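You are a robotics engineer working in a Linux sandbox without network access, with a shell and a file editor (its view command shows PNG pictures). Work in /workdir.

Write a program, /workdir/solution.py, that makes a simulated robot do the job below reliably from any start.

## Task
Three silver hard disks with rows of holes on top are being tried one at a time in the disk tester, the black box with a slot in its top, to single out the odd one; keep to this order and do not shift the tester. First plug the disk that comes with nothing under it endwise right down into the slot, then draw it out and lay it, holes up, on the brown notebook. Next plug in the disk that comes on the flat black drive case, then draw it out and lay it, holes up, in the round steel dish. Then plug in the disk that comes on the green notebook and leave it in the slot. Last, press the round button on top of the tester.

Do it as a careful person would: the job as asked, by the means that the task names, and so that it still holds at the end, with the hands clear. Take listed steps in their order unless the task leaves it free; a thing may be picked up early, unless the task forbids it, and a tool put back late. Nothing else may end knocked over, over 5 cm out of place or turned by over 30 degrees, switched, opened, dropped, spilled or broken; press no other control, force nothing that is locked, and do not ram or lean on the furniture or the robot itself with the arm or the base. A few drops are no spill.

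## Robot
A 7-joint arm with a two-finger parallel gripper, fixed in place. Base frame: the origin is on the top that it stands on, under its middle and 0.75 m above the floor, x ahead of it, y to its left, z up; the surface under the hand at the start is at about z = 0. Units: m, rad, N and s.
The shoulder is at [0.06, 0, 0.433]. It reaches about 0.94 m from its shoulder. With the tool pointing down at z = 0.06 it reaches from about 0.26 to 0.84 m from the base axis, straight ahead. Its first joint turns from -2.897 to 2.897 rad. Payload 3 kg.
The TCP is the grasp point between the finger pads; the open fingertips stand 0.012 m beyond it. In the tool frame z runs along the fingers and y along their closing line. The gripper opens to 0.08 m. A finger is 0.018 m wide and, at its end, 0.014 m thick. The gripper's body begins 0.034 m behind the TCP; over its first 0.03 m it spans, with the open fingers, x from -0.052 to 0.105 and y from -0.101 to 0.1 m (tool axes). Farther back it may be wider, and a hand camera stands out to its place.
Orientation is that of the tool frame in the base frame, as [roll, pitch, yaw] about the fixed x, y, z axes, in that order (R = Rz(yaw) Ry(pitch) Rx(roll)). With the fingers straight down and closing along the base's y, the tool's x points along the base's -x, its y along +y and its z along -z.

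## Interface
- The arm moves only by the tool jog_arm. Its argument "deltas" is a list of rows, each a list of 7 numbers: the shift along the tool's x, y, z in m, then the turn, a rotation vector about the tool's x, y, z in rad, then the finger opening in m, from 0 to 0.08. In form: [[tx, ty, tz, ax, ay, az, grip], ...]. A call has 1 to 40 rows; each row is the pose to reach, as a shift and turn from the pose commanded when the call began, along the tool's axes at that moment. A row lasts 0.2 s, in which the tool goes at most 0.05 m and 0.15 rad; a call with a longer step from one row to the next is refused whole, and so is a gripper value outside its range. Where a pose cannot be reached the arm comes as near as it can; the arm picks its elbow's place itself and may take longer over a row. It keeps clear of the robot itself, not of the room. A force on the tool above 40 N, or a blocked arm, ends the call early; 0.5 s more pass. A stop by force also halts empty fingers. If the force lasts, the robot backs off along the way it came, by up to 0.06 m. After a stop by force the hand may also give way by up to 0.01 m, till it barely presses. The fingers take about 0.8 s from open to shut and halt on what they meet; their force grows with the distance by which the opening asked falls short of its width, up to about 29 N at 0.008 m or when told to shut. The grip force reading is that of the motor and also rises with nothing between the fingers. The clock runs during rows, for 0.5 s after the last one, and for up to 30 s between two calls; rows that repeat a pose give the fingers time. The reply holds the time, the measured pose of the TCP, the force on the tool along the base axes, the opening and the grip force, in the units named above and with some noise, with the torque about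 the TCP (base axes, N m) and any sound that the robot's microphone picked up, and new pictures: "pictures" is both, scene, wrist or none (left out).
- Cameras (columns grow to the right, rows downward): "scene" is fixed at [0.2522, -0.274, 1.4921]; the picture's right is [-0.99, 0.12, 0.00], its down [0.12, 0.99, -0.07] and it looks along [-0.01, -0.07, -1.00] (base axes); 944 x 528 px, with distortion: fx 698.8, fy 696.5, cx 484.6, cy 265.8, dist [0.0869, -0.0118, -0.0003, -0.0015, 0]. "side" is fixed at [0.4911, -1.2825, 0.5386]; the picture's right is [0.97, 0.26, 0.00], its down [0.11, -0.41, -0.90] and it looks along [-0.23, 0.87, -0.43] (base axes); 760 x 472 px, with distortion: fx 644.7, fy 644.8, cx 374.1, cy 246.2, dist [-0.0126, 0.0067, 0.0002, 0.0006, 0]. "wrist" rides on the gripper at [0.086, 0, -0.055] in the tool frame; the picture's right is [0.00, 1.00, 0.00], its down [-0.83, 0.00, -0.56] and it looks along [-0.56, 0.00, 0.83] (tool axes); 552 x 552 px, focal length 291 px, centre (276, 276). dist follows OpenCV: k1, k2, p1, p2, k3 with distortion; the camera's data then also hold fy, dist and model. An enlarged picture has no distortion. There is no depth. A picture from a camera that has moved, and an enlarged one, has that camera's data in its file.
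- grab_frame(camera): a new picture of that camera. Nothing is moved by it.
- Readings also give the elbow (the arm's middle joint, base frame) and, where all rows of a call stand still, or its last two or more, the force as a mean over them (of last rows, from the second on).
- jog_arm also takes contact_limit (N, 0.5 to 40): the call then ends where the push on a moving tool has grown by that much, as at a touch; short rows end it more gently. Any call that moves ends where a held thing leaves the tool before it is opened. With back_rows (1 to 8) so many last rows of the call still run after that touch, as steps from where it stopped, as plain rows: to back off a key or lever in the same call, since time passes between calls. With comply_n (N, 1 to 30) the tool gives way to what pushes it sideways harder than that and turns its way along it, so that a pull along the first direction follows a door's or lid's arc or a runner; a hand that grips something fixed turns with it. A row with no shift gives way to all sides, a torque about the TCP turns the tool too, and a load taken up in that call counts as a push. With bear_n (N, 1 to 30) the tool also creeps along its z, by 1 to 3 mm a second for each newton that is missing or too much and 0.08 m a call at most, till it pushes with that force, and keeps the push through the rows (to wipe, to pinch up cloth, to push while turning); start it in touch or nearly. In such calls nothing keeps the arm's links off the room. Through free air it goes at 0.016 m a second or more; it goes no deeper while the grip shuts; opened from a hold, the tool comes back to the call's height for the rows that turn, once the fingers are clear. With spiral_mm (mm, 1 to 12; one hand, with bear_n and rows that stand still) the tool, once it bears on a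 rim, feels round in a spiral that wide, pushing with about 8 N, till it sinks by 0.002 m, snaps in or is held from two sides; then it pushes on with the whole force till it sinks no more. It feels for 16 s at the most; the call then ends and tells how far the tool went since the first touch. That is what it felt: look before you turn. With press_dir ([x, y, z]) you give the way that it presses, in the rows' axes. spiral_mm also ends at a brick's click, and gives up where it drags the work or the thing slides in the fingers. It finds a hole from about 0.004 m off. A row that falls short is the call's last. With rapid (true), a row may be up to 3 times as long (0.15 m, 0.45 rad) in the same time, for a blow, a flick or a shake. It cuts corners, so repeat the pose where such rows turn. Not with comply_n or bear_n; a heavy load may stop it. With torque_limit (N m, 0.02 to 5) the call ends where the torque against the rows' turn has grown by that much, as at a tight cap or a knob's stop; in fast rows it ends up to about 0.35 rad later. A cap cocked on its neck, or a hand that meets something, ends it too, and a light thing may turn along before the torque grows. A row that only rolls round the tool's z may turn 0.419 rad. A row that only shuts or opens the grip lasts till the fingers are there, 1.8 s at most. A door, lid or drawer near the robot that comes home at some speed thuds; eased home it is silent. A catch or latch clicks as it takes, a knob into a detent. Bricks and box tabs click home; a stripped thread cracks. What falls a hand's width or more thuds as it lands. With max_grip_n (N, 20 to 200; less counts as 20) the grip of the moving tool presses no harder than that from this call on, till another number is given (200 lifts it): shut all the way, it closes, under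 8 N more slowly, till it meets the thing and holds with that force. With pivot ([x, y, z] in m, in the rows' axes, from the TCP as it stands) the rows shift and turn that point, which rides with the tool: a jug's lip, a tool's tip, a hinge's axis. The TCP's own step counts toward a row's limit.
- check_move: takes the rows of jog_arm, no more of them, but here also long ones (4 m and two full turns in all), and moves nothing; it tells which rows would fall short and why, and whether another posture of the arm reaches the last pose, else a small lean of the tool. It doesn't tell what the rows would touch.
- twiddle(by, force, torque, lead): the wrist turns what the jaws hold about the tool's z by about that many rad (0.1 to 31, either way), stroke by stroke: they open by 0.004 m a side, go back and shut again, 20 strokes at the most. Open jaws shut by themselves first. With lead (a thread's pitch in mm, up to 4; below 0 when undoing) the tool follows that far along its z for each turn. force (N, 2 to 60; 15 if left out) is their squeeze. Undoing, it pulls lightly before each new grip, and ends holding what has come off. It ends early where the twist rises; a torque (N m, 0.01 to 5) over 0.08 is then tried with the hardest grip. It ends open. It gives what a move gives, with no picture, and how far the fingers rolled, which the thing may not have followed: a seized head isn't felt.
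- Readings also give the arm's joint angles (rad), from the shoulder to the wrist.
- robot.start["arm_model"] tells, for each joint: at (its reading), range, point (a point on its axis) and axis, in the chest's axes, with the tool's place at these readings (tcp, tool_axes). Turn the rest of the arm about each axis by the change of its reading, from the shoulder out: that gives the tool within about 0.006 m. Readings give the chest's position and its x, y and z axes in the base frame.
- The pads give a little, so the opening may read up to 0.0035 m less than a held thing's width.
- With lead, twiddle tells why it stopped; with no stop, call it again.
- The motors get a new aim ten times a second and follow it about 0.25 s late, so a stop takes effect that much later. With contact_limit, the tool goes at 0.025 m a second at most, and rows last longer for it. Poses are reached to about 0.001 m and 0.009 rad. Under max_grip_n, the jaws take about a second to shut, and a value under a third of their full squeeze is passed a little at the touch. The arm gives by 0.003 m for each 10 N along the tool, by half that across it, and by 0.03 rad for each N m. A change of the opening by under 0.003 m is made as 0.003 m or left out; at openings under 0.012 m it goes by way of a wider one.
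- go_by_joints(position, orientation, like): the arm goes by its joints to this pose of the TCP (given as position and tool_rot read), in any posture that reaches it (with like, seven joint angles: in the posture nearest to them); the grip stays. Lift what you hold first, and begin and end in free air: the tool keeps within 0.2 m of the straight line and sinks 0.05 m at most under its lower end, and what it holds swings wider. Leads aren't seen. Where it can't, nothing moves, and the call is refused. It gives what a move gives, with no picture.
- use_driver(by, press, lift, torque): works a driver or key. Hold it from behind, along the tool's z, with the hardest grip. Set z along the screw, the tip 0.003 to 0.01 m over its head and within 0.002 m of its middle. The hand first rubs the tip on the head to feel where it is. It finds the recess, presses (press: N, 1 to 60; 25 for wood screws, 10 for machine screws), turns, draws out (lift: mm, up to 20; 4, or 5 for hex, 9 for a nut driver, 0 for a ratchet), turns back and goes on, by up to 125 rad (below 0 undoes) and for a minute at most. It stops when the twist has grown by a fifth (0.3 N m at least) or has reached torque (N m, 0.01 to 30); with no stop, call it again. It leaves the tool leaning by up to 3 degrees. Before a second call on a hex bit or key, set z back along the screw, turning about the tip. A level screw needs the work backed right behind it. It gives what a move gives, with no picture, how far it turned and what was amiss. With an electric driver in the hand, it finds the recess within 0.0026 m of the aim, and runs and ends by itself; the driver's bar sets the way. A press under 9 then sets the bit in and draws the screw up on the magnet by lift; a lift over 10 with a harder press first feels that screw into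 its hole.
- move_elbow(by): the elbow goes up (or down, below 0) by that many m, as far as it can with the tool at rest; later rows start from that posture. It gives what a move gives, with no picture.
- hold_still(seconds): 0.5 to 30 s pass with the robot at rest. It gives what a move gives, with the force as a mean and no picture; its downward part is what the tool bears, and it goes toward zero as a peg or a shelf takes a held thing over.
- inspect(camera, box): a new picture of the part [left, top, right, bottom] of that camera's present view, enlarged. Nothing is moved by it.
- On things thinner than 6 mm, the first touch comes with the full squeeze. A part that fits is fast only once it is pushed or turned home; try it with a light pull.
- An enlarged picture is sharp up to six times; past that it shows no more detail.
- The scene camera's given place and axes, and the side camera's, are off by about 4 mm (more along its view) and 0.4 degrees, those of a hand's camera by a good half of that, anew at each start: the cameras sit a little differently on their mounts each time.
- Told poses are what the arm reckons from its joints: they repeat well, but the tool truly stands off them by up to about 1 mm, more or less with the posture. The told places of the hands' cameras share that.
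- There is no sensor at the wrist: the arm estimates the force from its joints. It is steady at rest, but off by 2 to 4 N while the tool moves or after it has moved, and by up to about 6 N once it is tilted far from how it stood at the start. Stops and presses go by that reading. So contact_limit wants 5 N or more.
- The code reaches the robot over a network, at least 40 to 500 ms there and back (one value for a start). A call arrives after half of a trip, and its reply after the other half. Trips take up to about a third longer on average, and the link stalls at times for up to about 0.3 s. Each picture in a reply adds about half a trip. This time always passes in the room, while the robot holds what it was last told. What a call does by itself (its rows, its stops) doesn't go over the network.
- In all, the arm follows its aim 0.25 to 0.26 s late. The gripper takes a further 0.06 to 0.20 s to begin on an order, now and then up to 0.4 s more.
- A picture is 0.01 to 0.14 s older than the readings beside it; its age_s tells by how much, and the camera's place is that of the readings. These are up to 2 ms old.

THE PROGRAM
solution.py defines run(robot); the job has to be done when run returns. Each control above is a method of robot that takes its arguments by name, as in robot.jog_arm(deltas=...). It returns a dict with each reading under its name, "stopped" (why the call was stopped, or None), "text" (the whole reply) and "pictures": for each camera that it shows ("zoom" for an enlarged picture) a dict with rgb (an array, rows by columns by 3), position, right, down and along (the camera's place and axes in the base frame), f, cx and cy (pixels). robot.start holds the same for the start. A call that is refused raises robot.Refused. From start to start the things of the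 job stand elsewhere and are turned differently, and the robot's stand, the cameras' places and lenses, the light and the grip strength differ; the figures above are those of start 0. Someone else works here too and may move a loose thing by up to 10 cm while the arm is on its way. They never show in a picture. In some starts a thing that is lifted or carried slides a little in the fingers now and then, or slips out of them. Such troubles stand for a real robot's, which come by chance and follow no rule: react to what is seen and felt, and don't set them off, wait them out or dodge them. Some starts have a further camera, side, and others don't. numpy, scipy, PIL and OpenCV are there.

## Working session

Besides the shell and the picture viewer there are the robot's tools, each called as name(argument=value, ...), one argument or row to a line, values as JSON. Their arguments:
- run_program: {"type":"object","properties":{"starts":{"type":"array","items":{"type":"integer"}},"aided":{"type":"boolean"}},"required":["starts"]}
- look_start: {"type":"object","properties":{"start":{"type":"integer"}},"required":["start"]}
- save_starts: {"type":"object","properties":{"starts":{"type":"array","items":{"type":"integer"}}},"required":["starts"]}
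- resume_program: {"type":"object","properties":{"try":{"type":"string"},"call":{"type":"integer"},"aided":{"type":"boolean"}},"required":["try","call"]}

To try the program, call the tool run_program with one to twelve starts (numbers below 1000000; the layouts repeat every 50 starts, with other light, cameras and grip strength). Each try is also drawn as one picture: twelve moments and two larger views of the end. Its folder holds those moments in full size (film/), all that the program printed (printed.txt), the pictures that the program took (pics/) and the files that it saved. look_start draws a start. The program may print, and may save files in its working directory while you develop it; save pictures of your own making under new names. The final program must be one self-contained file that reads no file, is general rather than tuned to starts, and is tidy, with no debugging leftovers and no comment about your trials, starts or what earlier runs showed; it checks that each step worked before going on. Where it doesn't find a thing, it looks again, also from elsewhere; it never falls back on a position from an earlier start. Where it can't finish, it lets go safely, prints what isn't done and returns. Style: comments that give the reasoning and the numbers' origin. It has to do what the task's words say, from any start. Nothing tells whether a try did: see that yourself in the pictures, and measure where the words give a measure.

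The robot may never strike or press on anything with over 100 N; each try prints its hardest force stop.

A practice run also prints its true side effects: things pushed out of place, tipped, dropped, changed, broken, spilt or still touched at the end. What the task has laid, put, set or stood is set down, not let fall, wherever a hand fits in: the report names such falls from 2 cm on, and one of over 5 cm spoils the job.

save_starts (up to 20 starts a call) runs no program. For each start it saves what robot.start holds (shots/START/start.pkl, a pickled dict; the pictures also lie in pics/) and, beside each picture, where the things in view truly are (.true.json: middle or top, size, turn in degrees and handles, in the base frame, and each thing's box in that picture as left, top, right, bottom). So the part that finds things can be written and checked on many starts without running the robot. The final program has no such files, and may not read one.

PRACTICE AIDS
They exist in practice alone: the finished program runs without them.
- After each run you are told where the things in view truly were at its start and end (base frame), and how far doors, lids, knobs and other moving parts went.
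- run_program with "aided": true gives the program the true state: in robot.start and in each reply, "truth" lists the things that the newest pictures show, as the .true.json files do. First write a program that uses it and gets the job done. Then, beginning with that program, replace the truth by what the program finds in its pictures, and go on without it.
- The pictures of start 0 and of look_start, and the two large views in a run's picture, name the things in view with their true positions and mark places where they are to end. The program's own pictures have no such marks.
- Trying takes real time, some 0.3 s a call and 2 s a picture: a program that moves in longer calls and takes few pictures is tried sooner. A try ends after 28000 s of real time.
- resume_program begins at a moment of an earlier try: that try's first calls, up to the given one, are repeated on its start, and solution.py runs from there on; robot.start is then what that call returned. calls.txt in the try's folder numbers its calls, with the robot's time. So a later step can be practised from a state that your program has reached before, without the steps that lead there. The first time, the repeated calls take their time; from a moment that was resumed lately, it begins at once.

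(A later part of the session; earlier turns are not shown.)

```bash
cd /workdir; ls; ls dev dev/parts runs; cat dev/parts/10_geom.py dev/parts/20_arm.py
```

```text
dev
pics
runs
shots
solution.py
start0
tools_list.py
tools_list2.py
dev:
aid0.py
aid1.py
aid2.py
data.py
env.py
exp1.py
exp2.py
exp3.py
exp4.py
exp5.py
exp6.py
exp7.py
expc.py
kin.py
lib0.py
meas1.py
meas2.py
meas3.py
mont.py
parts
plan0.py
t_kin.py
t_plan.py
t_plan2.py
t_plan3.py
t_search.py
util.py

dev/parts:
10_geom.py
20_arm.py
30_shapes.py
40_view.py

runs:
003_start6
004_start6
005_start6
006_start6
007_start6
008_start6
009_start6
010_start6
011_start6
012_start6
013_start6
014_start6
015_start6
016_start6
017_start0
017_start1
017_start2
017_start3
017_start4
017_start5
import cv2
import numpy as np
from scipy import fft
from scipy.optimize import least_squares
from scipy.spatial.transform import Rotation

# ---------------------------------------------------------------- geometry
# A pose is a 4 x 4 matrix; units are m, rad and N unless a name says degrees.

X, Y, Z = np.eye(3)


def unit(v):
    return np.asarray(v, float) / np.linalg.norm(v)


def pose(R, p=(0, 0, 0)):
    T = np.eye(4)
    T[:3, :3], T[:3, 3] = R, p
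    return T


def shift(v):
    return pose(np.eye(3), v)


def turn(rotvec):
    return pose(Rotation.from_rotvec(rotvec).as_matrix())


def level(x, y, z, yaw):
    return shift([x, y, z]) @ turn(yaw * Z)


def axes(x, z, p=(0, 0, 0)):
    """The pose at p whose z axis is z and whose x axis is as near to x as can be."""
    z = unit(z)
    x = unit(x - z * np.dot(x, z))
    return pose(np.column_stack([x, np.cross(z, x), z]), p)


def inv(T):
    return pose(T[:3, :3].T, -T[:3, :3].T @ T[:3, 3])


def apply(T, points):
    return np.asarray(points) @ T[:3, :3].T + T[:3, 3]


def rotvec(T):
    return Rotation.from_matrix(T[:3, :3]).as_rotvec()


def yaw_of(T):
    return np.arctan2(T[1, 0], T[0, 0])


def apart(A, B):
    """Distance and angle between two poses."""
    return np.linalg.norm(A[:3, 3] - B[:3, 3]), np.linalg.norm(rotvec(inv(A) @ B))


def raised(T, height):
    return shift(height * Z) @ T


def box_points(low, high, step=0.025):
    """Points along the twelve edges of a box."""
    ticks = [np.linspace(a, b, int(np.ceil((b - a) / step)) + 1) for a, b in zip(low, high)]
    points = np.array(np.meshgrid(*ticks)).reshape(3, -1).T
    return points[((points == low) | (points == high)).sum(1) >= 2]


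def box_gap(points, T, low, high):
    """Signed distance of points from a box that is given in the frame T."""
    local = (points - T[:3, 3]) @ T[:3, :3]
    out = np.maximum(np.array(low) - local, local - np.array(high))
    return np.linalg.norm(np.maximum(out, 0), axis=-1) + np.minimum(out.max(-1), 0)


class Trouble(Exception):
    """A step did not work; the caller looks again and retries, or gives up."""


# ---------------------------------------------------------------- the arm
# The hand's outline in tool axes: body, the small box on its back, and the camera.
# The outer limits are those of the data sheet, the rest is read off pictures of the hand.
HAND = np.vstack([box_points([-0.02, -0.102, -0.1], [0.02, 0.102, -0.034]),
                  box_points([-0.052, -0.018, -0.082], [-0.03, 0.018, -0.042]),
                  box_points([0.075, -0.015, -0.082], [0.105, 0.015, -0.046])])
FINGERS = np.vstack([box_points([-0.009, 0.04, -0.034], [0.009, 0.056, 0.012]),
                     box_points([-0.009, -0.056, -0.034], [0.009, -0.04, 0.012])])
OPEN, SHUT = 0.08, 0.0


class Planner:
    """Postures and joint paths that keep the whole arm off a list of boxes (pose, low, high)."""

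    def __init__(self, start):
        model = start["arm_model"]
        chest = pose(np.array(start["chest axes"]).T, start["chest position"])
        self.at = np.array(model["at"])
        self.low, self.high = np.array(model["range"]).T
        self.points = apply(chest, model["point"])
        self.axes = np.array([unit(chest[:3, :3] @ a) for a in model["axis"]])
        self.tool = chest @ axes(np.array(model["tool_axes"][0]), model["tool_axes"][2], model["tcp"])
        self.random = np.random.default_rng(0)

    def forward(self, Q):
        """Tool positions, tool axes, joint points and joint axes for rows of joint angles."""
        Q = np.atleast_2d(Q)
        R, t = np.tile(np.eye(3), (len(Q), 1, 1)), np.zeros((len(Q), 3))
        points, spins = np.empty((2, len(Q), 7, 3))
        for j, (point, axis) in enumerate(zip(self.points, self.axes)):
            points[:, j], spins[:, j] = R @ point + t, R @ axis
            K, angle = np.cross(np.eye(3), axis), (Q[:, j] - self.at[j])[:, None, None]
            R = R @ (np.eye(3) + np.sin(angle) * K + (1 - np.cos(angle)) * (K @ K))
            t = points[:, j] - R @ point
        return R @ self.tool[:3, 3] + t, R @ self.tool[:3, :3], points, spins

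    def tool_at(self, q):
        p, R, _, _ = self.forward(q)
        return pose(R[0], p[0])

    def jacobian(self, Q):
        """Tool poses and transposed Jacobians; a radian counts as 0.3 m, the hand's length."""
        p, R, points, spins = self.forward(Q)
        return p, R, np.concatenate([np.cross(spins, p[:, None] - points), 0.3 * spins], 2)

    def inverse(self, T, Q):
        """Damped least squares from each row of Q. Gives the joint angles and which of them reach T."""
        Q = np.array(np.atleast_2d(Q), float)
        for _ in range(40):
            p, R, J = self.jacobian(Q)
            twist = Rotation.from_matrix(T[:3, :3] @ R.transpose(0, 2, 1)).as_rotvec()
            miss = np.hstack([T[:3, 3] - p, 0.3 * twist])
            size = np.linalg.norm(miss, axis=1)
            if size.max() < 1e-4:
                break
            damped = J.transpose(0, 2, 1) @ J + (1e-4 + 0.02 * size)[:, None, None] * np.eye(6)
            step = (J @ np.linalg.solve(damped, miss[..., None]))[..., 0]
            step /= np.maximum(1, np.abs(step).max(1, keepdims=True) / 0.4)
            Q = np.clip(Q + step, self.low + 0.03, self.high - 0.03)
        return Q, size < 5e-4

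    def clearance(self, Q, boxes, carried=None):
        """For each posture the least gap from the links (as balls) and the hand to the bench and boxes."""
        p, R, points, spins = self.forward(Q)
        elbow, wrist, z = points[:, 3], points[:, 4], R[:, :, 2]
        hinge, forearm, flex = spins[:, 3], spins[:, 4], spins[:, 5]
        balls = [(elbow + 0.045 * hinge, 0.07), (elbow - 0.045 * hinge, 0.07),
                 (wrist - 0.3 * forearm, 0.065), (wrist - 0.23 * forearm, 0.062),
                 (wrist - 0.16 * forearm + 0.045 * flex, 0.05), (wrist - 0.085 * forearm + 0.08 * flex, 0.042),
                 (wrist + 0.07 * flex, 0.064), (wrist, 0.058), (p - 0.125 * z + 0.062 * R[:, :, 1], 0.032)]
        balls += [(p - back * z, 0.05) for back in (0.125, 0.165, 0.205, 0.25)]
        outline = HAND if carried is None else np.vstack([HAND, carried])
        centres = np.concatenate([np.stack([c for c, _ in balls], 1), p[:, None] + outline @ R.transpose(0, 2, 1)], 1)
        radii = np.concatenate([[r for _, r in balls], np.zeros(len(outline))])
        gap = (centres[..., 2] - radii).min(1)
        for box in boxes:
            gap = np.minimum(gap, (box_gap(centres, *box) - radii).min(1))
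        return gap

    def posture(self, poses, boxes, now):
        """The best posture from which the tool can glide through the poses: (cost, gap, joint angles)."""
        Q = self.random.uniform(self.low, self.high, (60, 7))
        Q[:, 1:4] = self.random.uniform([0, -0.8, 1], [1.3, 0.8, 2.7], (60, 3))  # elbow up
        Q[:, 0] = np.arctan2(poses[0][1, 3], poses[0][0, 3] - self.points[0, 0]) - Q[:, 2]
        path = []
        for T in poses:
            Q, good = self.inverse(T, Q if path else np.vstack([now, Q]))
            good &= (np.abs(Q[:, 2]) < 1.5) & (Q[:, 1] > -1.0)
            if path:
                good &= np.abs(Q - path[-1]).max(1) < 1.0
            if not good.any():
                return np.inf, -np.inf, None
            path = [rows[good] for rows in path + [Q]]
            Q = path[-1]
        path = np.array(path)
        flat = path.reshape(-1, 7)
        gap = self.clearance(flat, boxes).reshape(len(poses), -1).min(0)
        margin = np.minimum(path - self.low, self.high - path).min((0, 2))
        agility = np.linalg.svd(self.jacobian(flat)[2], compute_uv=False)[:, -1].reshape(len(poses), -1).min(0)
        # Room comes first, then distance from joint limits and singular postures, then a short way there.
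        cost = (100 * np.maximum(0, 0.03 - gap) + 10 * np.maximum(0, 0.35 - margin) + 40 * np.maximum(0, 0.07 - agility)
                + 0.7 * np.abs(path[0, :, 2]) + 0.2 * np.linalg.norm(path[0] - now, axis=1))
        best = cost.argmin()
        return cost[best], gap[best], path[0, best]

    def route(self, start, goal, boxes, carried):
        """Corners of a clear path in joint space: straight if that is clear, else by one or two ways round."""
        need = min(0.02, self.clearance(np.array([start, goal]), boxes, carried).min() - 0.003)

        def clear(a, b):
            steps = 2 + int(np.abs(b - a).max() / 0.05)
            return self.clearance(np.linspace(a, b, steps), boxes, carried).min() >= need

        if clear(start, goal):
            return [goal]
        for spread in (0.2, 0.35, 0.5, 0.8):
            vias = (start + goal) / 2 + self.random.normal(0, spread, (120, 7))
            vias[:, 1] -= spread  # a shoulder that leans back lifts the hand
            vias = np.clip(vias, self.low + 0.1, self.high - 0.1)
            vias = vias[self.clearance(vias, boxes, carried) > 0.03]
            vias = vias[np.argsort(np.linalg.norm(vias - start, axis=1) + np.linalg.norm(vias - goal, axis=1))][:25]
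            first = [v for v in vias if clear(start, v)]
            last = [v for v in vias if clear(v, goal)]
            ways = [[a] for a in first if any(a is b or (a == b).all() for b in last)]
            for way in ways + [[a, b] for a in first[:3] for b in last[:3]]:
                if len(way) == 1 or clear(*way):
                    return way + [goal]
        raise Trouble("no clear way for the arm")


class Arm:
    """The robot's controls in terms of tool poses in the base frame."""

    def __init__(self, robot):
        self.robot = robot
        self.planner = Planner(robot.start)
        self.grip = OPEN
        self.note(robot.start)

    def note(self, reply):
        self.tool = pose(Rotation.from_euler("xyz", reply["tool_rot"]).as_matrix(), reply["position"])
        self.joints = np.array(reply["joint angles"])
        self.force = np.array(reply["force"])
        self.opening = reply["opening"]
        return reply.get("stopped")

    def glide(self, T, step=0.03, limit=None):
        """Go straight to T by rows of at most step; tell whether a touch of limit newtons stopped it."""
        change = inv(self.tool) @ T
        way = np.concatenate([change[:3, 3], rotvec(change)])
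        count = int(np.ceil(max(np.linalg.norm(way[:3]) / step, np.linalg.norm(way[3:]) / 0.1, 1)))
        rows = [(way * k / count).tolist() + [self.grip] for k in range(1, min(count, 39) + 1)]
        extra = {} if limit is None else {"contact_limit": limit}
        if self.note(self.robot.jog_arm(deltas=rows + rows[-1:], **extra)):
            return True
        return self.glide(T, step, limit) if count > 39 else False

    def move(self, T, step=0.03, limit=None):
        """Go straight to T through free air."""
        touched = self.glide(T, step, limit)
        distance, angle = apart(self.tool, T)
        if touched or distance > 0.005 or angle > 0.04:
            raise Trouble("the arm did not get where it was sent")

    def settle(self, T):
        """Take out the millimetre by which a move may miss."""
        for _ in range(3):
            self.move(T, step=0.01)
            distance, angle = apart(self.tool, T)
            if distance < 0.0003 and angle < 0.003:
                break

    def lift(self, height, step=0.02, limit=None):
        """Shift the arm's aim straight up, or down if negative; tell whether a touch stopped it."""
        return self.glide(raised(self.tool, height), step, limit)

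    def fingers(self, opening):
        self.grip = opening
        self.note(self.robot.jog_arm(deltas=[[0.0] * 6 + [opening]] * 3))

    def rest(self, seconds=0.5):
        self.note(self.robot.hold_still(seconds=seconds))

    def swing(self, goal, T, boxes, carried):
        """Go by the joints to the posture goal, which puts the tool at T."""
        corners = self.planner.route(self.joints, goal, boxes, carried)
        for corner in corners:
            # Short legs keep the arm on the path that was checked.
            legs = 1 + int(np.abs(corner - self.joints).max() / 0.8)
            for q in np.linspace(self.joints, corner, legs + 1)[1:]:
                aim = T if np.allclose(q, goal) else self.planner.tool_at(q)
                try:
                    reply = self.robot.go_by_joints(
                        position=aim[:3, 3].tolist(), like=q.tolist(),
                        orientation=Rotation.from_matrix(aim[:3, :3]).as_euler("xyz").tolist())
                except self.robot.Refused as refusal:
                    raise Trouble(f"a swing was refused: {refusal}")
                if self.note(reply):
                    raise Trouble("the arm was stopped on its way")
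```

```bash
cd /workdir; cat dev/parts/30_shapes.py dev/parts/40_view.py
```

```text
# ---------------------------------------------------------------- what the things look like
# An outline is a table of edge samples: point, tangent, normal of the face that carries the edge
# (it is seen only from that side), and shade: 1 if the inside is brighter, -1 if darker, 0 if either.
# All sizes are measured in rectified close-ups of the things.

def edge_path(face, corners, shade=0, step=0.004):
    """Samples along a polyline that runs anticlockwise round an area in the plane z = 0 of face."""
    corners = apply(face, [[x, y, 0] for x, y in corners])
    rows = []
    for a, b in zip(corners, corners[1:]):
        count = max(1, round(np.linalg.norm(b - a) / step))
        rows += [[*(a + (b - a) * (k + 0.5) / count), *unit(b - a), *face[:3, 2], shade] for k in range(count)]
    return np.array(rows)


def edge_rect(face, half_x, half_y, shade=0, step=0.004):
    signs = [(-1, -1), (1, -1), (1, 1), (-1, 1), (-1, -1)]
    return edge_path(face, [(i * half_x, j * half_y) for i, j in signs], shade, step)


def edge_ring(face, radius, count, shade=0):
    angles = (np.arange(count + 1) + 0.5) * 2 * np.pi / count
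    radius /= np.cos(np.pi / count)  # the samples are the middles of the polygon's sides
    return edge_path(face, radius * np.column_stack([np.cos(angles), np.sin(angles)]), shade, step=1)


# The disk's frame: origin in the middle of the face with the holes, z out of that face, y toward
# the connector. The body is 72 x 102 x 10 mm; a small tab sticks out at the other end.
THICK, HALF_LENGTH = 0.010, 0.051
DISK_BOX = [-0.036, -0.061, -THICK], [0.036, HALF_LENGTH, 0]
HOLES = np.array([[x, y, 0] for y in (0.032, 0.012, -0.012, -0.038) for x in (-0.011, 0, 0.011, 0.022)
                  if (x, y) != (0.022, 0.012)])
UNDERSIDE = axes(-X, -Z, -THICK * Z)
DISK = np.vstack([edge_ring(shift(hole), 0.0035, 8, -1) for hole in HOLES] + [
    edge_rect(np.eye(4), 0.036, HALF_LENGTH),
    edge_path(np.eye(4), [(0.022, -0.052), (0.022, -0.061), (0.032, -0.061), (0.032, -0.052)], 0, 0.003),
    edge_rect(axes(X, -Y, [0, -HALF_LENGTH, -THICK / 2]), 0.036, THICK / 2),
    edge_rect(UNDERSIDE, 0.036, HALF_LENGTH - 0.0005),
    edge_rect(UNDERSIDE, 0.0283, 0.0405, 1, 0.003),  # the white label
    edge_path(axes(-X, -Z), [(-0.032, -0.052), (-0.032, -0.061), (-0.022, -0.061), (-0.022, -0.052)], 1, 0.0015)])
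# How a disk can rest on a level surface, as its pose over the middle of its footprint.
HOLES_UP = shift(THICK * Z)
HOLES_DOWN = turn(np.pi * Y)
UPRIGHT = axes(X, Y, [0, THICK / 2, HALF_LENGTH])

# The tester's frame: origin on the bench under the slot's middle, x along the slot, y away from the button.
TESTER_TOP, SLOT_FLOOR = 0.055, 0.020
TESTER_BOX = [-0.06, -0.055, 0], [0.06, 0.035, TESTER_TOP]
BUTTON = np.array([0.035, -0.032, 0.056])
TESTER = np.vstack([edge_rect(shift(TESTER_TOP * Z), 0.0375, 0.006, -1, 0.002),
                    edge_rect(shift([0, -0.01, TESTER_TOP - 0.001]), 0.0595, 0.0445, 0, 0.006),
                    edge_ring(shift(BUTTON), 0.008, 16, 1)])

# The brown notebook has a blue stripe, 18 mm wide, across one end.
NOTEBOOK_TOP = 0.008
NOTEBOOK = np.vstack([edge_rect(shift(NOTEBOOK_TOP * Z), 0.05, 0.075),
                      edge_path(shift(NOTEBOOK_TOP * Z), [(-0.05, -0.057), (0.05, -0.057)])])

# The dish shows its rim and the edge of its floor. A level disk meets its sloping wall at DISK_SEAT.
DISH_RIM, DISH_RADIUS, DISK_SEAT = 0.042, 0.075, 0.022
DISH = np.vstack([edge_ring(shift(DISH_RIM * Z), DISH_RADIUS, 100), edge_ring(shift(0.0135 * Z), 0.0635, 60)])


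# ---------------------------------------------------------------- seeing

class View:
    """One picture and its camera; finds outlines in it."""

    def __init__(self, picture, mount=np.eye(4)):
        self.told = axes(np.array(picture["right"]), picture["along"], picture["position"])
        self.camera = self.told @ mount
        self.focal = np.array([picture["f"], picture.get("fy", picture["f"])])
        self.centre = np.array([picture["cx"], picture["cy"]]) - 0.5
        self.lens = picture.get("dist")
        self.rgb = picture["rgb"]
        self.free = np.ones(self.rgb.shape[:2], np.uint8)
        # On a log scale an edge is equally strong in light and in shade; the 12 tames the grain in black.
        self.light = np.log(self.rgb.astype(np.float32) + 12)
        self.slope_x, self.slope_y = self.slopes(self.light, 1.0)
        self.grain = self.directions(self.slope_x, self.slope_y)

    @staticmethod
    def slopes(image, blur):
        image = cv2.GaussianBlur(image, (0, 0), blur)
        return cv2.Sobel(image, cv2.CV_32F, 1, 0) / 8, cv2.Sobel(image, cv2.CV_32F, 0, 1) / 8

    @staticmethod
    def directions(slope_x, slope_y):
        """The edge normal at twice its angle, so that its sign drops out; of length 1 at any clear edge."""
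        doubled = ((slope_x + 1j * slope_y) ** 2).mean(2)
        return doubled / ((slope_x ** 2 + slope_y ** 2).mean(2) + 0.025 ** 2)

    def pixels(self, points):
        local = (points - self.camera[:3, 3]) @ self.camera[:3, :3]
        depth = np.maximum(local[..., 2], 1e-3)
        x, y = local[..., 0] / depth, local[..., 1] / depth
        if self.lens is not None:
            k1, k2, p1, p2, k3 = self.lens
            r2 = np.minimum(x * x + y * y, 1.5)  # farther out the polynomial would fold back into the picture
            gain = 1 + k1 * r2 + k2 * r2 ** 2 + k3 * r2 ** 3
            x, y = (x * gain + 2 * p1 * x * y + p2 * (r2 + 2 * x * x), y * gain + p1 * (r2 + 2 * y * y) + 2 * p2 * x * y)
        return np.clip(np.stack([x, y], -1) * self.focal + self.centre, -2e4, 2e4)

    @staticmethod
    def sample(image, pixels):
        pixels = np.atleast_2d(pixels).astype(np.float32)
        return cv2.remap(image, pixels if pixels.ndim == 3 else pixels[None], None, cv2.INTER_LINEAR)

    def hide(self, points):
        """Leave out the part of the picture that a convex body with these corners covers."""
        cv2.fillConvexPoly(self.free, cv2.convexHull(self.pixels(points).astype(np.int32)), 0)

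    def scale(self, point):
        """Pixels per metre at a point."""
        return self.focal[0] / max((point - self.camera[:3, 3]) @ self.camera[:3, 2], 0.02)

    def facing(self, outline, T, floor=-1.0):
        """The samples above floor whose face is turned toward the camera."""
        points = apply(T, outline[:, :3])
        sight = self.camera[:3, 3] - points
        cosine = (sight * (outline[:, 6:9] @ T[:3, :3].T)).sum(1) / np.linalg.norm(sight, axis=1)
        return outline[(cosine > 0.07) & (points[:, 2] > floor)]

    def trace(self, outline, poses):
        """Pixels and inward unit normals (as complex numbers) of the samples, for one pose or a stack."""
        R, p = poses[..., :3, :3].swapaxes(-1, -2), poses[..., None, :3, 3]
        pixels = self.pixels(outline[:, :3] @ R + p)
        ahead = self.pixels((outline[:, :3] + 1e-4 * outline[:, 3:6]) @ R + p) - pixels
        normal = ahead[..., 1] - 1j * ahead[..., 0]
        return pixels, normal / (np.abs(normal) + 1e-9)

    def edges(self, outline, T, reach):
        """For each sample the nearest strong edge across it: pixel, normal, offset, weight (0 to 1), in view."""
        pixels, normal = self.trace(outline, T)
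        normal = np.column_stack([normal.real, normal.imag])
        offsets = np.arange(-int(2 * reach) - 1, int(2 * reach) + 2) / 2
        line = pixels[:, None] + offsets[:, None] * normal[:, None]
        gx, gy = self.sample(self.slope_x, line), self.sample(self.slope_y, line)
        across = gx * normal[:, :1, None] + gy * normal[:, 1:, None]
        along = gx * normal[:, 1:, None] - gy * normal[:, :1, None]
        strength = np.sqrt((across ** 2).mean(2))
        worth = np.maximum(strength - np.sqrt((along ** 2).mean(2)), 0)
        worth[across.mean(2) * outline[:, 9:] < 0] *= 0.3  # a mirroring face can invert the shade
        before, here, after = strength[:, :-2], strength[:, 1:-1], strength[:, 2:]
        worth = worth[:, 1:-1] * ((here >= before) & (here > after))
        at = np.arange(len(outline)), (np.sqrt(worth) * np.exp(-0.7 * (offsets[1:-1] / reach) ** 2)).argmax(1)
        peak = (before - after)[at] / np.minimum((before - 2 * here + after)[at], -1e-9) / 4
        seen = self.sample(self.free, pixels)[0] > 0
        weight = seen * worth[at] ** 2 / (worth[at] ** 2 + 0.012 ** 2)
        return pixels, normal, offsets[1:-1][at[1]] + np.clip(peak, -0.5, 0.5), weight, seen

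    def fit(self, outline, T, spread, floor=-1.0, start=None):
        """Pull an outline onto the edges near it. Gives (score, pose): the score is the share of the
        outline that then lies on an edge. spread: how far off T may be, along and about its own axes."""
        now = T if start is None else start
        spread, scale = np.array(spread), self.scale(T[:3, 3])
        for metres in (0.004, 0.003, 0.002, 0.0015, 0.001, 0.001, 0.0007):
            reach = max(metres * scale, 1.5 + metres * 400)
            part = self.facing(outline, now, floor)
            if len(part) < 20:
                return 0.0, T
            pixels, normal, offset, weight, seen = self.edges(part, now, reach)
            weight = weight / (1 + (2 * offset / reach) ** 2) / (0.5 * reach) ** 2
            R = now[:3, :3].T
            points = part[:, :3] @ R + now[:3, 3]
            moves = [np.tile(a, (len(part), 1)) for a in R] + [np.cross(a, points - now[:3, 3]) for a in R]
            J = np.column_stack([((self.pixels(points + 1e-5 * m) - pixels) * normal).sum(1) / 1e-5 for m in moves])
            gone = inv(T) @ now
            gone = np.concatenate([gone[:3, 3], rotvec(gone)])
            step = np.linalg.solve(J.T @ (weight[:, None] * J) + np.diag(spread ** -2.0),
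                                   J.T @ (weight * offset) - gone / spread ** 2)
            now = now @ shift(step[:3]) @ turn(step[3:])
        tolerance = max(0.0007 * scale, 1.0)
        _, _, offset, weight, seen = self.edges(part, now, 1.5 * tolerance)
        # What is mostly hidden cannot earn a high score.
        return (weight * np.exp(-0.5 * (offset / tolerance) ** 2)).sum() / max(seen.sum(), 0.45 * len(part)), now

    def track(self, outline, T, spread, floor=-1.0, pivot=(0, 0, 0)):
        """Like fit, but from farther off: narrow a cloud of trial poses down, then fit the best of them."""
        random = np.random.default_rng(0)
        part = self.facing(outline, T, floor)
        starts, best = [T], np.zeros((1, 6))
        for share, blur in ((1.0, 0.0015), (0.35, 0.001), (0.12, 0.0006)) if len(part) else ():
            trials = best[random.integers(len(best), size=1500)] + share * np.array(spread) * random.normal(size=(1500, 6))
            poses = np.tile(np.eye(4), (len(trials), 1, 1))
            poses[:, :3, :3] = Rotation.from_rotvec(trials[:, 3:]).as_matrix()
            poses[:, :3, 3] = trials[:, :3] + pivot - poses[:, :3, :3] @ pivot
            poses = T @ poses
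            grain = np.dstack([self.grain.real, self.grain.imag]) * self.free[..., None]
            pixels, normal = self.trace(part, poses)
            found = self.sample(cv2.GaussianBlur(grain, (0, 0), max(blur * self.scale(T[:3, 3]), 0.7)), pixels)
            order = np.argsort(-((found[..., 0] - 1j * found[..., 1]) * normal ** 2).real.sum(1))
            best = trials[order[:25]]
            starts.append(poses[order[0]])
        return max((self.fit(outline, T, spread, floor, start) for start in starts), key=lambda found: found[0])

    def rectified(self, image, middle, half, cell):
        """The image as it would look from straight above if all lay in the level plane through middle."""
        ticks = np.arange(-half, half, cell)
        grid = middle + ticks[None, :, None] * X + ticks[:, None, None] * Y
        return self.sample(image, self.pixels(grid)), grid

    def search(self, outline, rest, middle, half, count, turns=48):
        """Likely poses of a thing that rests as rest says, turned any way, within half of middle.
        The edge directions in the plane of its top are correlated with those of its outline."""
        cell = 0.002
        points, tangents = apply(rest, outline[:, :3]), outline[:, 3:6] @ rest[:3, :3].T
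        upward = (outline[:, 6:9] @ rest[2, :3]) > 0.9
        height = np.median(points[upward, 2])
        top = upward & (np.abs(points[:, 2] - height) < 0.011)
        points, inward = points[top, 0] + 1j * points[top, 1], 1j * (tangents[top, 0] + 1j * tangents[top, 1])
        middle = middle + height * Z
        smooth = cv2.GaussianBlur(self.light, (0, 0), max(0.4 * cell * self.scale(middle), 0.3))
        flat, grid = self.rectified(smooth, middle, half + 0.08, cell)
        valid = cv2.erode(self.rectified(self.free, middle, half + 0.08, cell)[0], np.ones((7, 7), np.uint8))
        gx, gy = self.slopes(flat, 0.6)
        signed = (gx + 1j * gy).mean(2)
        size = (fft.next_fast_len(len(grid)),) * 2
        spectra = [fft.fft2(valid * field, size) for field in (self.directions(gx, gy), signed / (np.abs(signed) + 0.03))]
        best, best_yaw = np.full(size, -np.inf), np.zeros(size)
        for yaw in np.arange(turns) * 2 * np.pi / turns:
            at, normal = points * np.exp(1j * yaw) / cell, inward * np.exp(1j * yaw)
            product = 0
            for spectrum, values in zip(spectra, (normal ** 2, normal * outline[top, 9])):
                stamp = np.zeros(size, np.complex64)
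                np.add.at(stamp, (np.round(at.imag).astype(int), np.round(at.real).astype(int)), values)
                product = product + spectrum * fft.fft2(stamp).conj()
            score = cv2.GaussianBlur(fft.ifft2(product).real, (0, 0), 0.6)
            best_yaw[score > best] = yaw
            best = np.maximum(best, score)
        best = best[:len(grid), :len(grid)]
        best[np.abs(grid - middle).max(2) > half] = -np.inf
        poses = []
        for _ in range(count):
            i, j = np.unravel_index(best.argmax(), best.shape)
            poses.append(level(*grid[i, j] - height * Z, best_yaw[i, j]) @ rest)
            best[np.linalg.norm(grid - grid[i, j], axis=2) < 0.03] = -np.inf
        return poses

    def colour(self, points):
        """Median red, green and blue at points."""
        return np.median(self.sample(self.rgb, self.pixels(points))[0], axis=0) + 1.0
```

```bash
cd /workdir; cat dev/aid0.py dev/aid1.py; cat dev/env.py dev/data.py dev/util.py dev/t_search.py
```

```text
import pickle
np.set_printoptions(precision=4, suppress=True, linewidth=170)
def grip_pose(deg, along, depth=0.006):
    t=np.radians(deg); G=axes(np.cos(t)*Y+np.sin(t)*Z, np.sin(t)*Y-np.cos(t)*Z, [0,along,-0.005])
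    return G@shift([0,0,-depth])
def flat_grip(deg, along):
    t=np.radians(deg); G=grip_pose(deg,along); G[:3,3]=[0,along,0.012*np.cos(t)+0.009*np.sin(t)+0.001-0.010]; return G
def room(B):
    I=np.eye(4)
    return [(B,[-1.5,0.018,0.29],[0.33,0.5,0.345]),(B,[-1.5,0.1,0.3],[0.33,0.5,0.62]),(B,[-0.6,0.0,0],[-0.255,0.3,0.29]),(B,[0.295,0.065,0],[0.33,0.4,0.3]),(B,[0.35,-0.16,0],[0.9,0.4,0.4]),
      (B,[-0.23,-0.135,0],[-0.17,0.11,0.05]),(B,[-0.22,-0.035,0],[-0.12,0.01,0.095]),(B,[-0.06,-0.055,0],[0.06,0.035,0.055]),(I,[-0.25,-0.135,0],[0.16,0.215,0.1]),(I,[-0.1,-0.085,0],[0.135,0.085,0.5])]
UP=axes(X,Y,[0,0,0.051])@shift([0,0,0.005])
DISK=box_points([-.036,-.061,-.01],[.036,.051,0])
def run(robot):
    a=Arm(robot); k=a.planner; n=[0]; held=[None]
    def say(tag,rep=None):
        print(tag,'p',a.tool[:3,3],'F',a.force,'o',a.opening,'q',a.joints.round(2))
    on=a.note
    def note(rep):
        ex=[l for l in rep['text'].split('\n') if l.strip() and not l.startswith(('t:','position','tool_rot','force','ft_t','opening','grasp_f','joint','elbow','chest','mean force','stopped in row'))]
        if ex or rep.get('stopped'): print('   >>',rep.get('t'),rep.get('stopped'),' | '.join(ex)[:300])
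        return on(rep)
    a.note=note
    def snap(tag,cam='wrist',box=None,**more):
        rep=robot.grab_frame(camera=cam) if box is None else robot.inspect(camera=cam,box=box); n[0]+=1
        pic=dict(list(rep['pictures'].values())[0]); pic['rgb']=cv2.imencode('.png',pic['rgb'])[1]
        pickle.dump({'pic':pic,'T':a.tool,'truth':rep.get('truth'),'q':a.joints,'opening':a.opening,'G':held[0],**more},open(f'{n[0]:02d}_{tag}.pkl','wb'))
        ds=[t for t in rep['truth'] if t['name']=='spare disk']; msg=''
        if held[0] is not None:
            D=a.tool@inv(held[0]); c=apply(D,[0,-0.005,-0.005])
            if ds:
                t=min(ds,key=lambda t:np.linalg.norm(t['centre']-c)); e=D[:3,:3].T@(t['centre']-c)*1000; msg=f"inhand err {e.round(1)} tilt {t['tilt']} vs {np.degrees(np.arccos(D[2,2])):.0f} o {a.opening}"+(' <<<<<' if np.abs(e).max()>2.2 else '')
        print('  snap',n[0],tag,msg)
        return rep['truth']
    tr=list(robot.start['truth'])
    T=a.tool.copy(); r=np.hypot(*T[:2,3]); T[:2,3]*=0.33/r; T[2,3]=0.36; a.move(T,0.045)
    tr=snap('scene','scene')+tr
    get=lambda name:[t for t in tr if t['name']==name]
    if not get('disk tester bay'):
        import sys; sys.exit('no bay')
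    bay=get('disk tester bay')[0]; B=level(*bay['top'][:2],0,np.radians(bay['yaw'])); obs=room(B)
    slab=[(np.eye(4),[-2,-2,-1],[2,2,0.035])]
    def travel(Ts,more=[]):
        c,g,q=k.posture(Ts,obs,a.joints); print('plan',round(c,2),round(g,3),q.round(2) if q is not None else None)
        a.swing(q,Ts[0],obs+slab+more,FINGERS if held[0] is None else apply(inv(held[0]),DISK))
    def lying(x,z): return B@shift([x,-0.480,z])
    def pick(D,G):
        travel([raised(D@G,0.08),D@G]); tt=snap('over')
        t=min((t for t in tt if t['name']=='spare disk'),key=lambda t:np.linalg.norm(t['centre']-D[:3,3]))
        D2=level(*t['centre'],np.radians(t['yaw']-90))
        if np.dot(D2[:3,1],D[:3,1])<0: D2=D2@turn(np.pi*Z)
        D2=D2@shift([0,0.005,0.005]); print('moved',apart(D,D2)); D=D2
        a.move(raised(D@G,0.025)); snap('near',D=D); a.move(D@G,0.006,8); a.fingers(SHUT); held[0]=G; a.lift(0.08); snap('held'); return D
    def stand(S0,G,G2):
        opts=[shift(S0[:3,3]-0.005*S0[:3,2])@turn(np.radians(w)*Z)@pose(S0[:3,:3])@shift([0,0,0.005]) for w in (-60,-30,0,30,180)]
        def cost(S):
            c,g,q=k.posture([raised(S@G,0.05),S@G],obs,a.joints)
            return c if q is None else c+k.posture([raised(S@G2,0.05),S@G2],obs,q)[0]
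        cs=[cost(S) for S in opts]; print('yaws',np.round(cs,1)); S=opts[int(np.argmin(cs))]
        travel([raised(S@G,0.05),S@G]); snap('prestand'); a.move(raised(S@G,0.008)); a.lift(-0.014,0.002,6); say('stand'); snap('down')
        a.fingers(OPEN); held[0]=None; a.move(raised(a.tool@shift([0,0,-0.04]),0.05)); snap('left',D=S); return S
    def regrip(S,G):
        travel([raised(S@G@shift([0,0,-0.04]),0.04),S@G],[(S,[-.036,-.061,-.01],[.036,.051,0])]); snap('pregrip',D=S)
        a.move(S@G@shift([0,0,-0.03])); snap('near',D=S); a.move(S@G,0.006,8); a.fingers(SHUT); held[0]=G; a.lift(0.06); snap('held2'); snap('held2z',box=[126,230,426,530])
    GF=flat_grip(37,-0.026); GP=grip_pose(118,-0.024)
    slot=B@shift([0,0,0.02])@UP
    def plug():
        back=shift(-0.02*B[:3,1])
        travel([back@raised(slot@GP,0.045),slot@GP]); snap('hover',B=B); snap('hoverz',box=[126,200,426,500],B=B); a.settle(raised(slot@GP,0.041))
        a.lift(-0.045,0.004,10); say('in'); 
        for i in range(5):
            a.lift(-0.003,0.003)
            if a.force[2]>20: break
        say('push'); a.lift(0.003); a.lift(0.003); a.lift(0.003); say('ease'); snap('plugged'); a.fingers(OPEN); held[0]=None; snap('free',D=slot)
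    def draw():
        a.move(slot@GP); a.fingers(SHUT); held[0]=GP
        a.move(raised(slot@GP,0.045),0.005); a.move(shift(-0.08*B[:3,1])@a.tool); snap('out',B=B)
    def lay(name,z,G):
        t=get(name)[0]; c=t['centre']
        opts=[level(*c[:2],z,yaw_of(B)+np.radians(w))@shift([0,0.003,0]) for w in range(-90,91,30)]
        cs=[k.posture([raised(D@G,0.09),D@G],obs,a.joints)[0] for D in opts]; print('yaws',np.round(cs,1)); D=opts[int(np.argmin(cs))]
        travel([raised(D@G@shift([0,0,-0.05]),0.07),D@G]); tt=snap('prelay')
        for t2 in tt:
            if t2['name']==name: d=np.array(t2['centre'])-c; print('target moved',d); D=shift(d*[1,1,0])@D
        a.move(raised(D@G,0.04)); snap('prelay2'); a.move(raised(D@G,0.015)); a.lift(-0.03,0.002,6); say('lay'); a.fingers(OPEN); held[0]=None; a.lift(0.08); snap('laid')
    for i,(x,z) in enumerate([(-0.1,0.01),(0.05,0.026),(0.22,0.017)]):
        D=lying(x,z); pick(D,GF); S0=D@shift([0,0,-0.01])@UP
        regrip(stand(S0,GF,GP),GP); plug()
        if i==2: break
        draw(); regrip(stand(S0,GP,GF),GF)
        if i==0: lay('brown notebook',0.018,GF)
        else: lay('steel parts dish',0.032,GF)
    a.move(a.tool@shift([0,0,-0.04])); a.move(shift(-0.08*B[:3,1])@a.tool); snap('end',B=B); a.fingers(SHUT)
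    t=np.radians(35); h=B[:3,1]; T=shift(apply(B,[0.035,-0.032,0.056]))@axes(h,np.sin(t)*h-np.cos(t)*Z)@shift([0.009,0,-0.012])
    a.move(raised(T,0.05)); snap('button',B=B); a.move(raised(T,0.006)); a.lift(-0.012,0.001,5); a.lift(-0.003); a.lift(-0.003); say('press'); snap('pressed'); a.lift(0.03); a.move(shift(-0.1*h+0.05*Z)@a.tool); snap('after',B=B)
import sys,glob,time; sys.path.insert(0,'/workdir/dev'); from data import *; import util
for _f in sorted(glob.glob('/workdir/dev/parts/[0-8]*.py')): exec(compile(open(_f).read(),_f,'exec'))
np.set_printoptions(precision=2,suppress=True,linewidth=170)
def err(A,B):
    E=inv(A)@B; return np.concatenate([E[:3,3]*1000,np.degrees(rotvec(E))])
def draw(v,outline,T,im=None,col=(0,255,0)):
    im=v.rgb.copy() if im is None else im
    for u in v.pixels(apply(T,v.facing(outline,T)[:,:3])): cv2.circle(im,(int(round(u[0])),int(round(u[1]))),1,col,-1)
    return im
import pickle,glob,cv2,numpy as np
def load(f):
    d=pickle.load(open(f,'rb')); p=d['pic']
    if p['rgb'].ndim<3 or p['rgb'].shape[-1]!=3: p['rgb']=cv2.imdecode(p['rgb'],1)
    d['file']=f; return d
def find(run,tag): return sorted(glob.glob(f'/workdir/runs/{run}/*_{tag}.pkl'))
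def sheet(ims,cols,out='/tmp/m.png',size=None):
    if size: ims=[cv2.resize(i,size,interpolation=cv2.INTER_AREA) for i in ims]
    h=max(i.shape[0] for i in ims); w=max(i.shape[1] for i in ims); rows=-(-len(ims)//cols); S=np.zeros((rows*h,cols*w,3),np.uint8)
    for k,i in enumerate(ims): S[k//cols*h:k//cols*h+i.shape[0],k%cols*w:k%cols*w+i.shape[1]]=i
    cv2.imwrite(out,S[...,::-1])
import numpy as np, pickle, json, glob, cv2
X,Y,Z=np.eye(3)
def truth(s):
    seen={}
    for f in glob.glob(f'/workdir/shots/{s}/pics/*.true.json'):
        for t in json.load(open(f))['things']:
            seen[(t['name'],tuple(t.get('centre',t.get('top'))))]=t
    return [seen[k] for k in sorted(seen)]
def start(s): return pickle.load(open(f'/workdir/shots/{s}/start.pkl','rb'))
def bench(s):
    bay=[t for t in truth(s) if t['name']=='disk tester bay'][0]; a=np.radians(bay['yaw'])
    return np.array(bay['top'][:2]+[0.]),np.array([np.cos(a),np.sin(a),0]),np.array([-np.sin(a),np.cos(a),0])
def project(pic,P):
    d=np.atleast_2d(P)-pic['position']; c=d@np.array([pic['right'],pic['down'],pic['along']]).T
    x,y=c[:,0]/c[:,2],c[:,1]/c[:,2]
    if 'dist' in pic:
        k1,k2,p1,p2,k3=pic['dist']; r=np.minimum(x*x+y*y,2); g=1+k1*r+k2*r*r+k3*r**3
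        x,y=x*g+2*p1*x*y+p2*(r+2*x*x),y*g+p1*(r+2*y*y)+2*p2*x*y
    return np.column_stack([pic['cx']+pic['f']*x,pic['cy']+pic.get('fy',pic['f'])*y])
def rect(pic,o,ex,ey,xr,yr,res):
    xs=np.arange(xr[0],xr[1],res); ys=np.arange(yr[1],yr[0],-res)
    G=np.array(o)+xs[None,:,None]*ex+ys[:,None,None]*ey
    uv=project(pic,G.reshape(-1,3)).reshape(len(ys),len(xs),2).astype(np.float32)
    return cv2.remap(pic['rgb'],uv[...,0]-.5,uv[...,1]-.5,cv2.INTER_CUBIC)[...,::-1].copy(),xs,ys
def grid(im,xs,ys,st=0.01):
    res=xs[1]-xs[0]
    for k in range(-100,100):
        v=k*st
        if xs[0]<=v<=xs[-1]:
            c=int(round((v-xs[0])/res)); im[:,c]=(im[:,c]*0.7+np.array([0,70,0] if k else [0,0,100])).clip(0,255)
            if k%2==0: cv2.putText(im,str(int(round(v*1000))),(c-8,12),0,0.35,(0,255,255))
        if ys[-1]<=v<=ys[0]:
            c=int(round((ys[0]-v)/res)); im[c]=(im[c]*0.7+np.array([0,70,0] if k else [0,0,100])).clip(0,255)
            if k%2==0: cv2.putText(im,str(int(round(v*1000))),(0,c+4),0,0.35,(0,255,255))
    return im
exec(open('/workdir/dev/env.py').read())
FLATS=[0.01,0.01,0.01,0.01,0.01,0.1]
for s in range(int(sys.argv[1]),int(sys.argv[2])):
    st=util.start(s); v=View(st['pictures']['scene']); tr=util.truth(s); mid=np.array(st['position'])*[1,1,0]
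    vis=[t['name'] for t in __import__('json').load(open(glob.glob(f'/workdir/shots/{s}/pics/*scene*.true.json')[0]))['things'] if 'box' in t]
    line=f'{s:2d} '; t0=time.time()
    for name,o,rest,n,turns in (('spare disk',DISK,shift(0.008*Z)@HOLES_UP,5,48),('disk tester bay',TESTER,np.eye(4),3,48),('brown notebook',NOTEBOOK,np.eye(4),3,72),('steel parts dish',DISH,np.eye(4),3,1)):
        P=[np.array(t.get('centre',t.get('top'))) for t in tr if t['name']==name]; line+=' | '+name[:6]+str(sum(name.replace(' bay','') in x and 'cord' not in x for x in vis))
        for T in v.search(o,rest,mid,0.62,n,turns):
            sc,T=v.fit(o,T,[0.005,0.005,0.003,0.01,0.01,0.1]); d=min([np.linalg.norm((T[:3,3]-p)[:2]) for p in P] or [9])
            line+=f" {'*' if d<0.03 else ' '}{sc:.2f}"
    print(line,f'{time.time()-t0:.1f}s')
```

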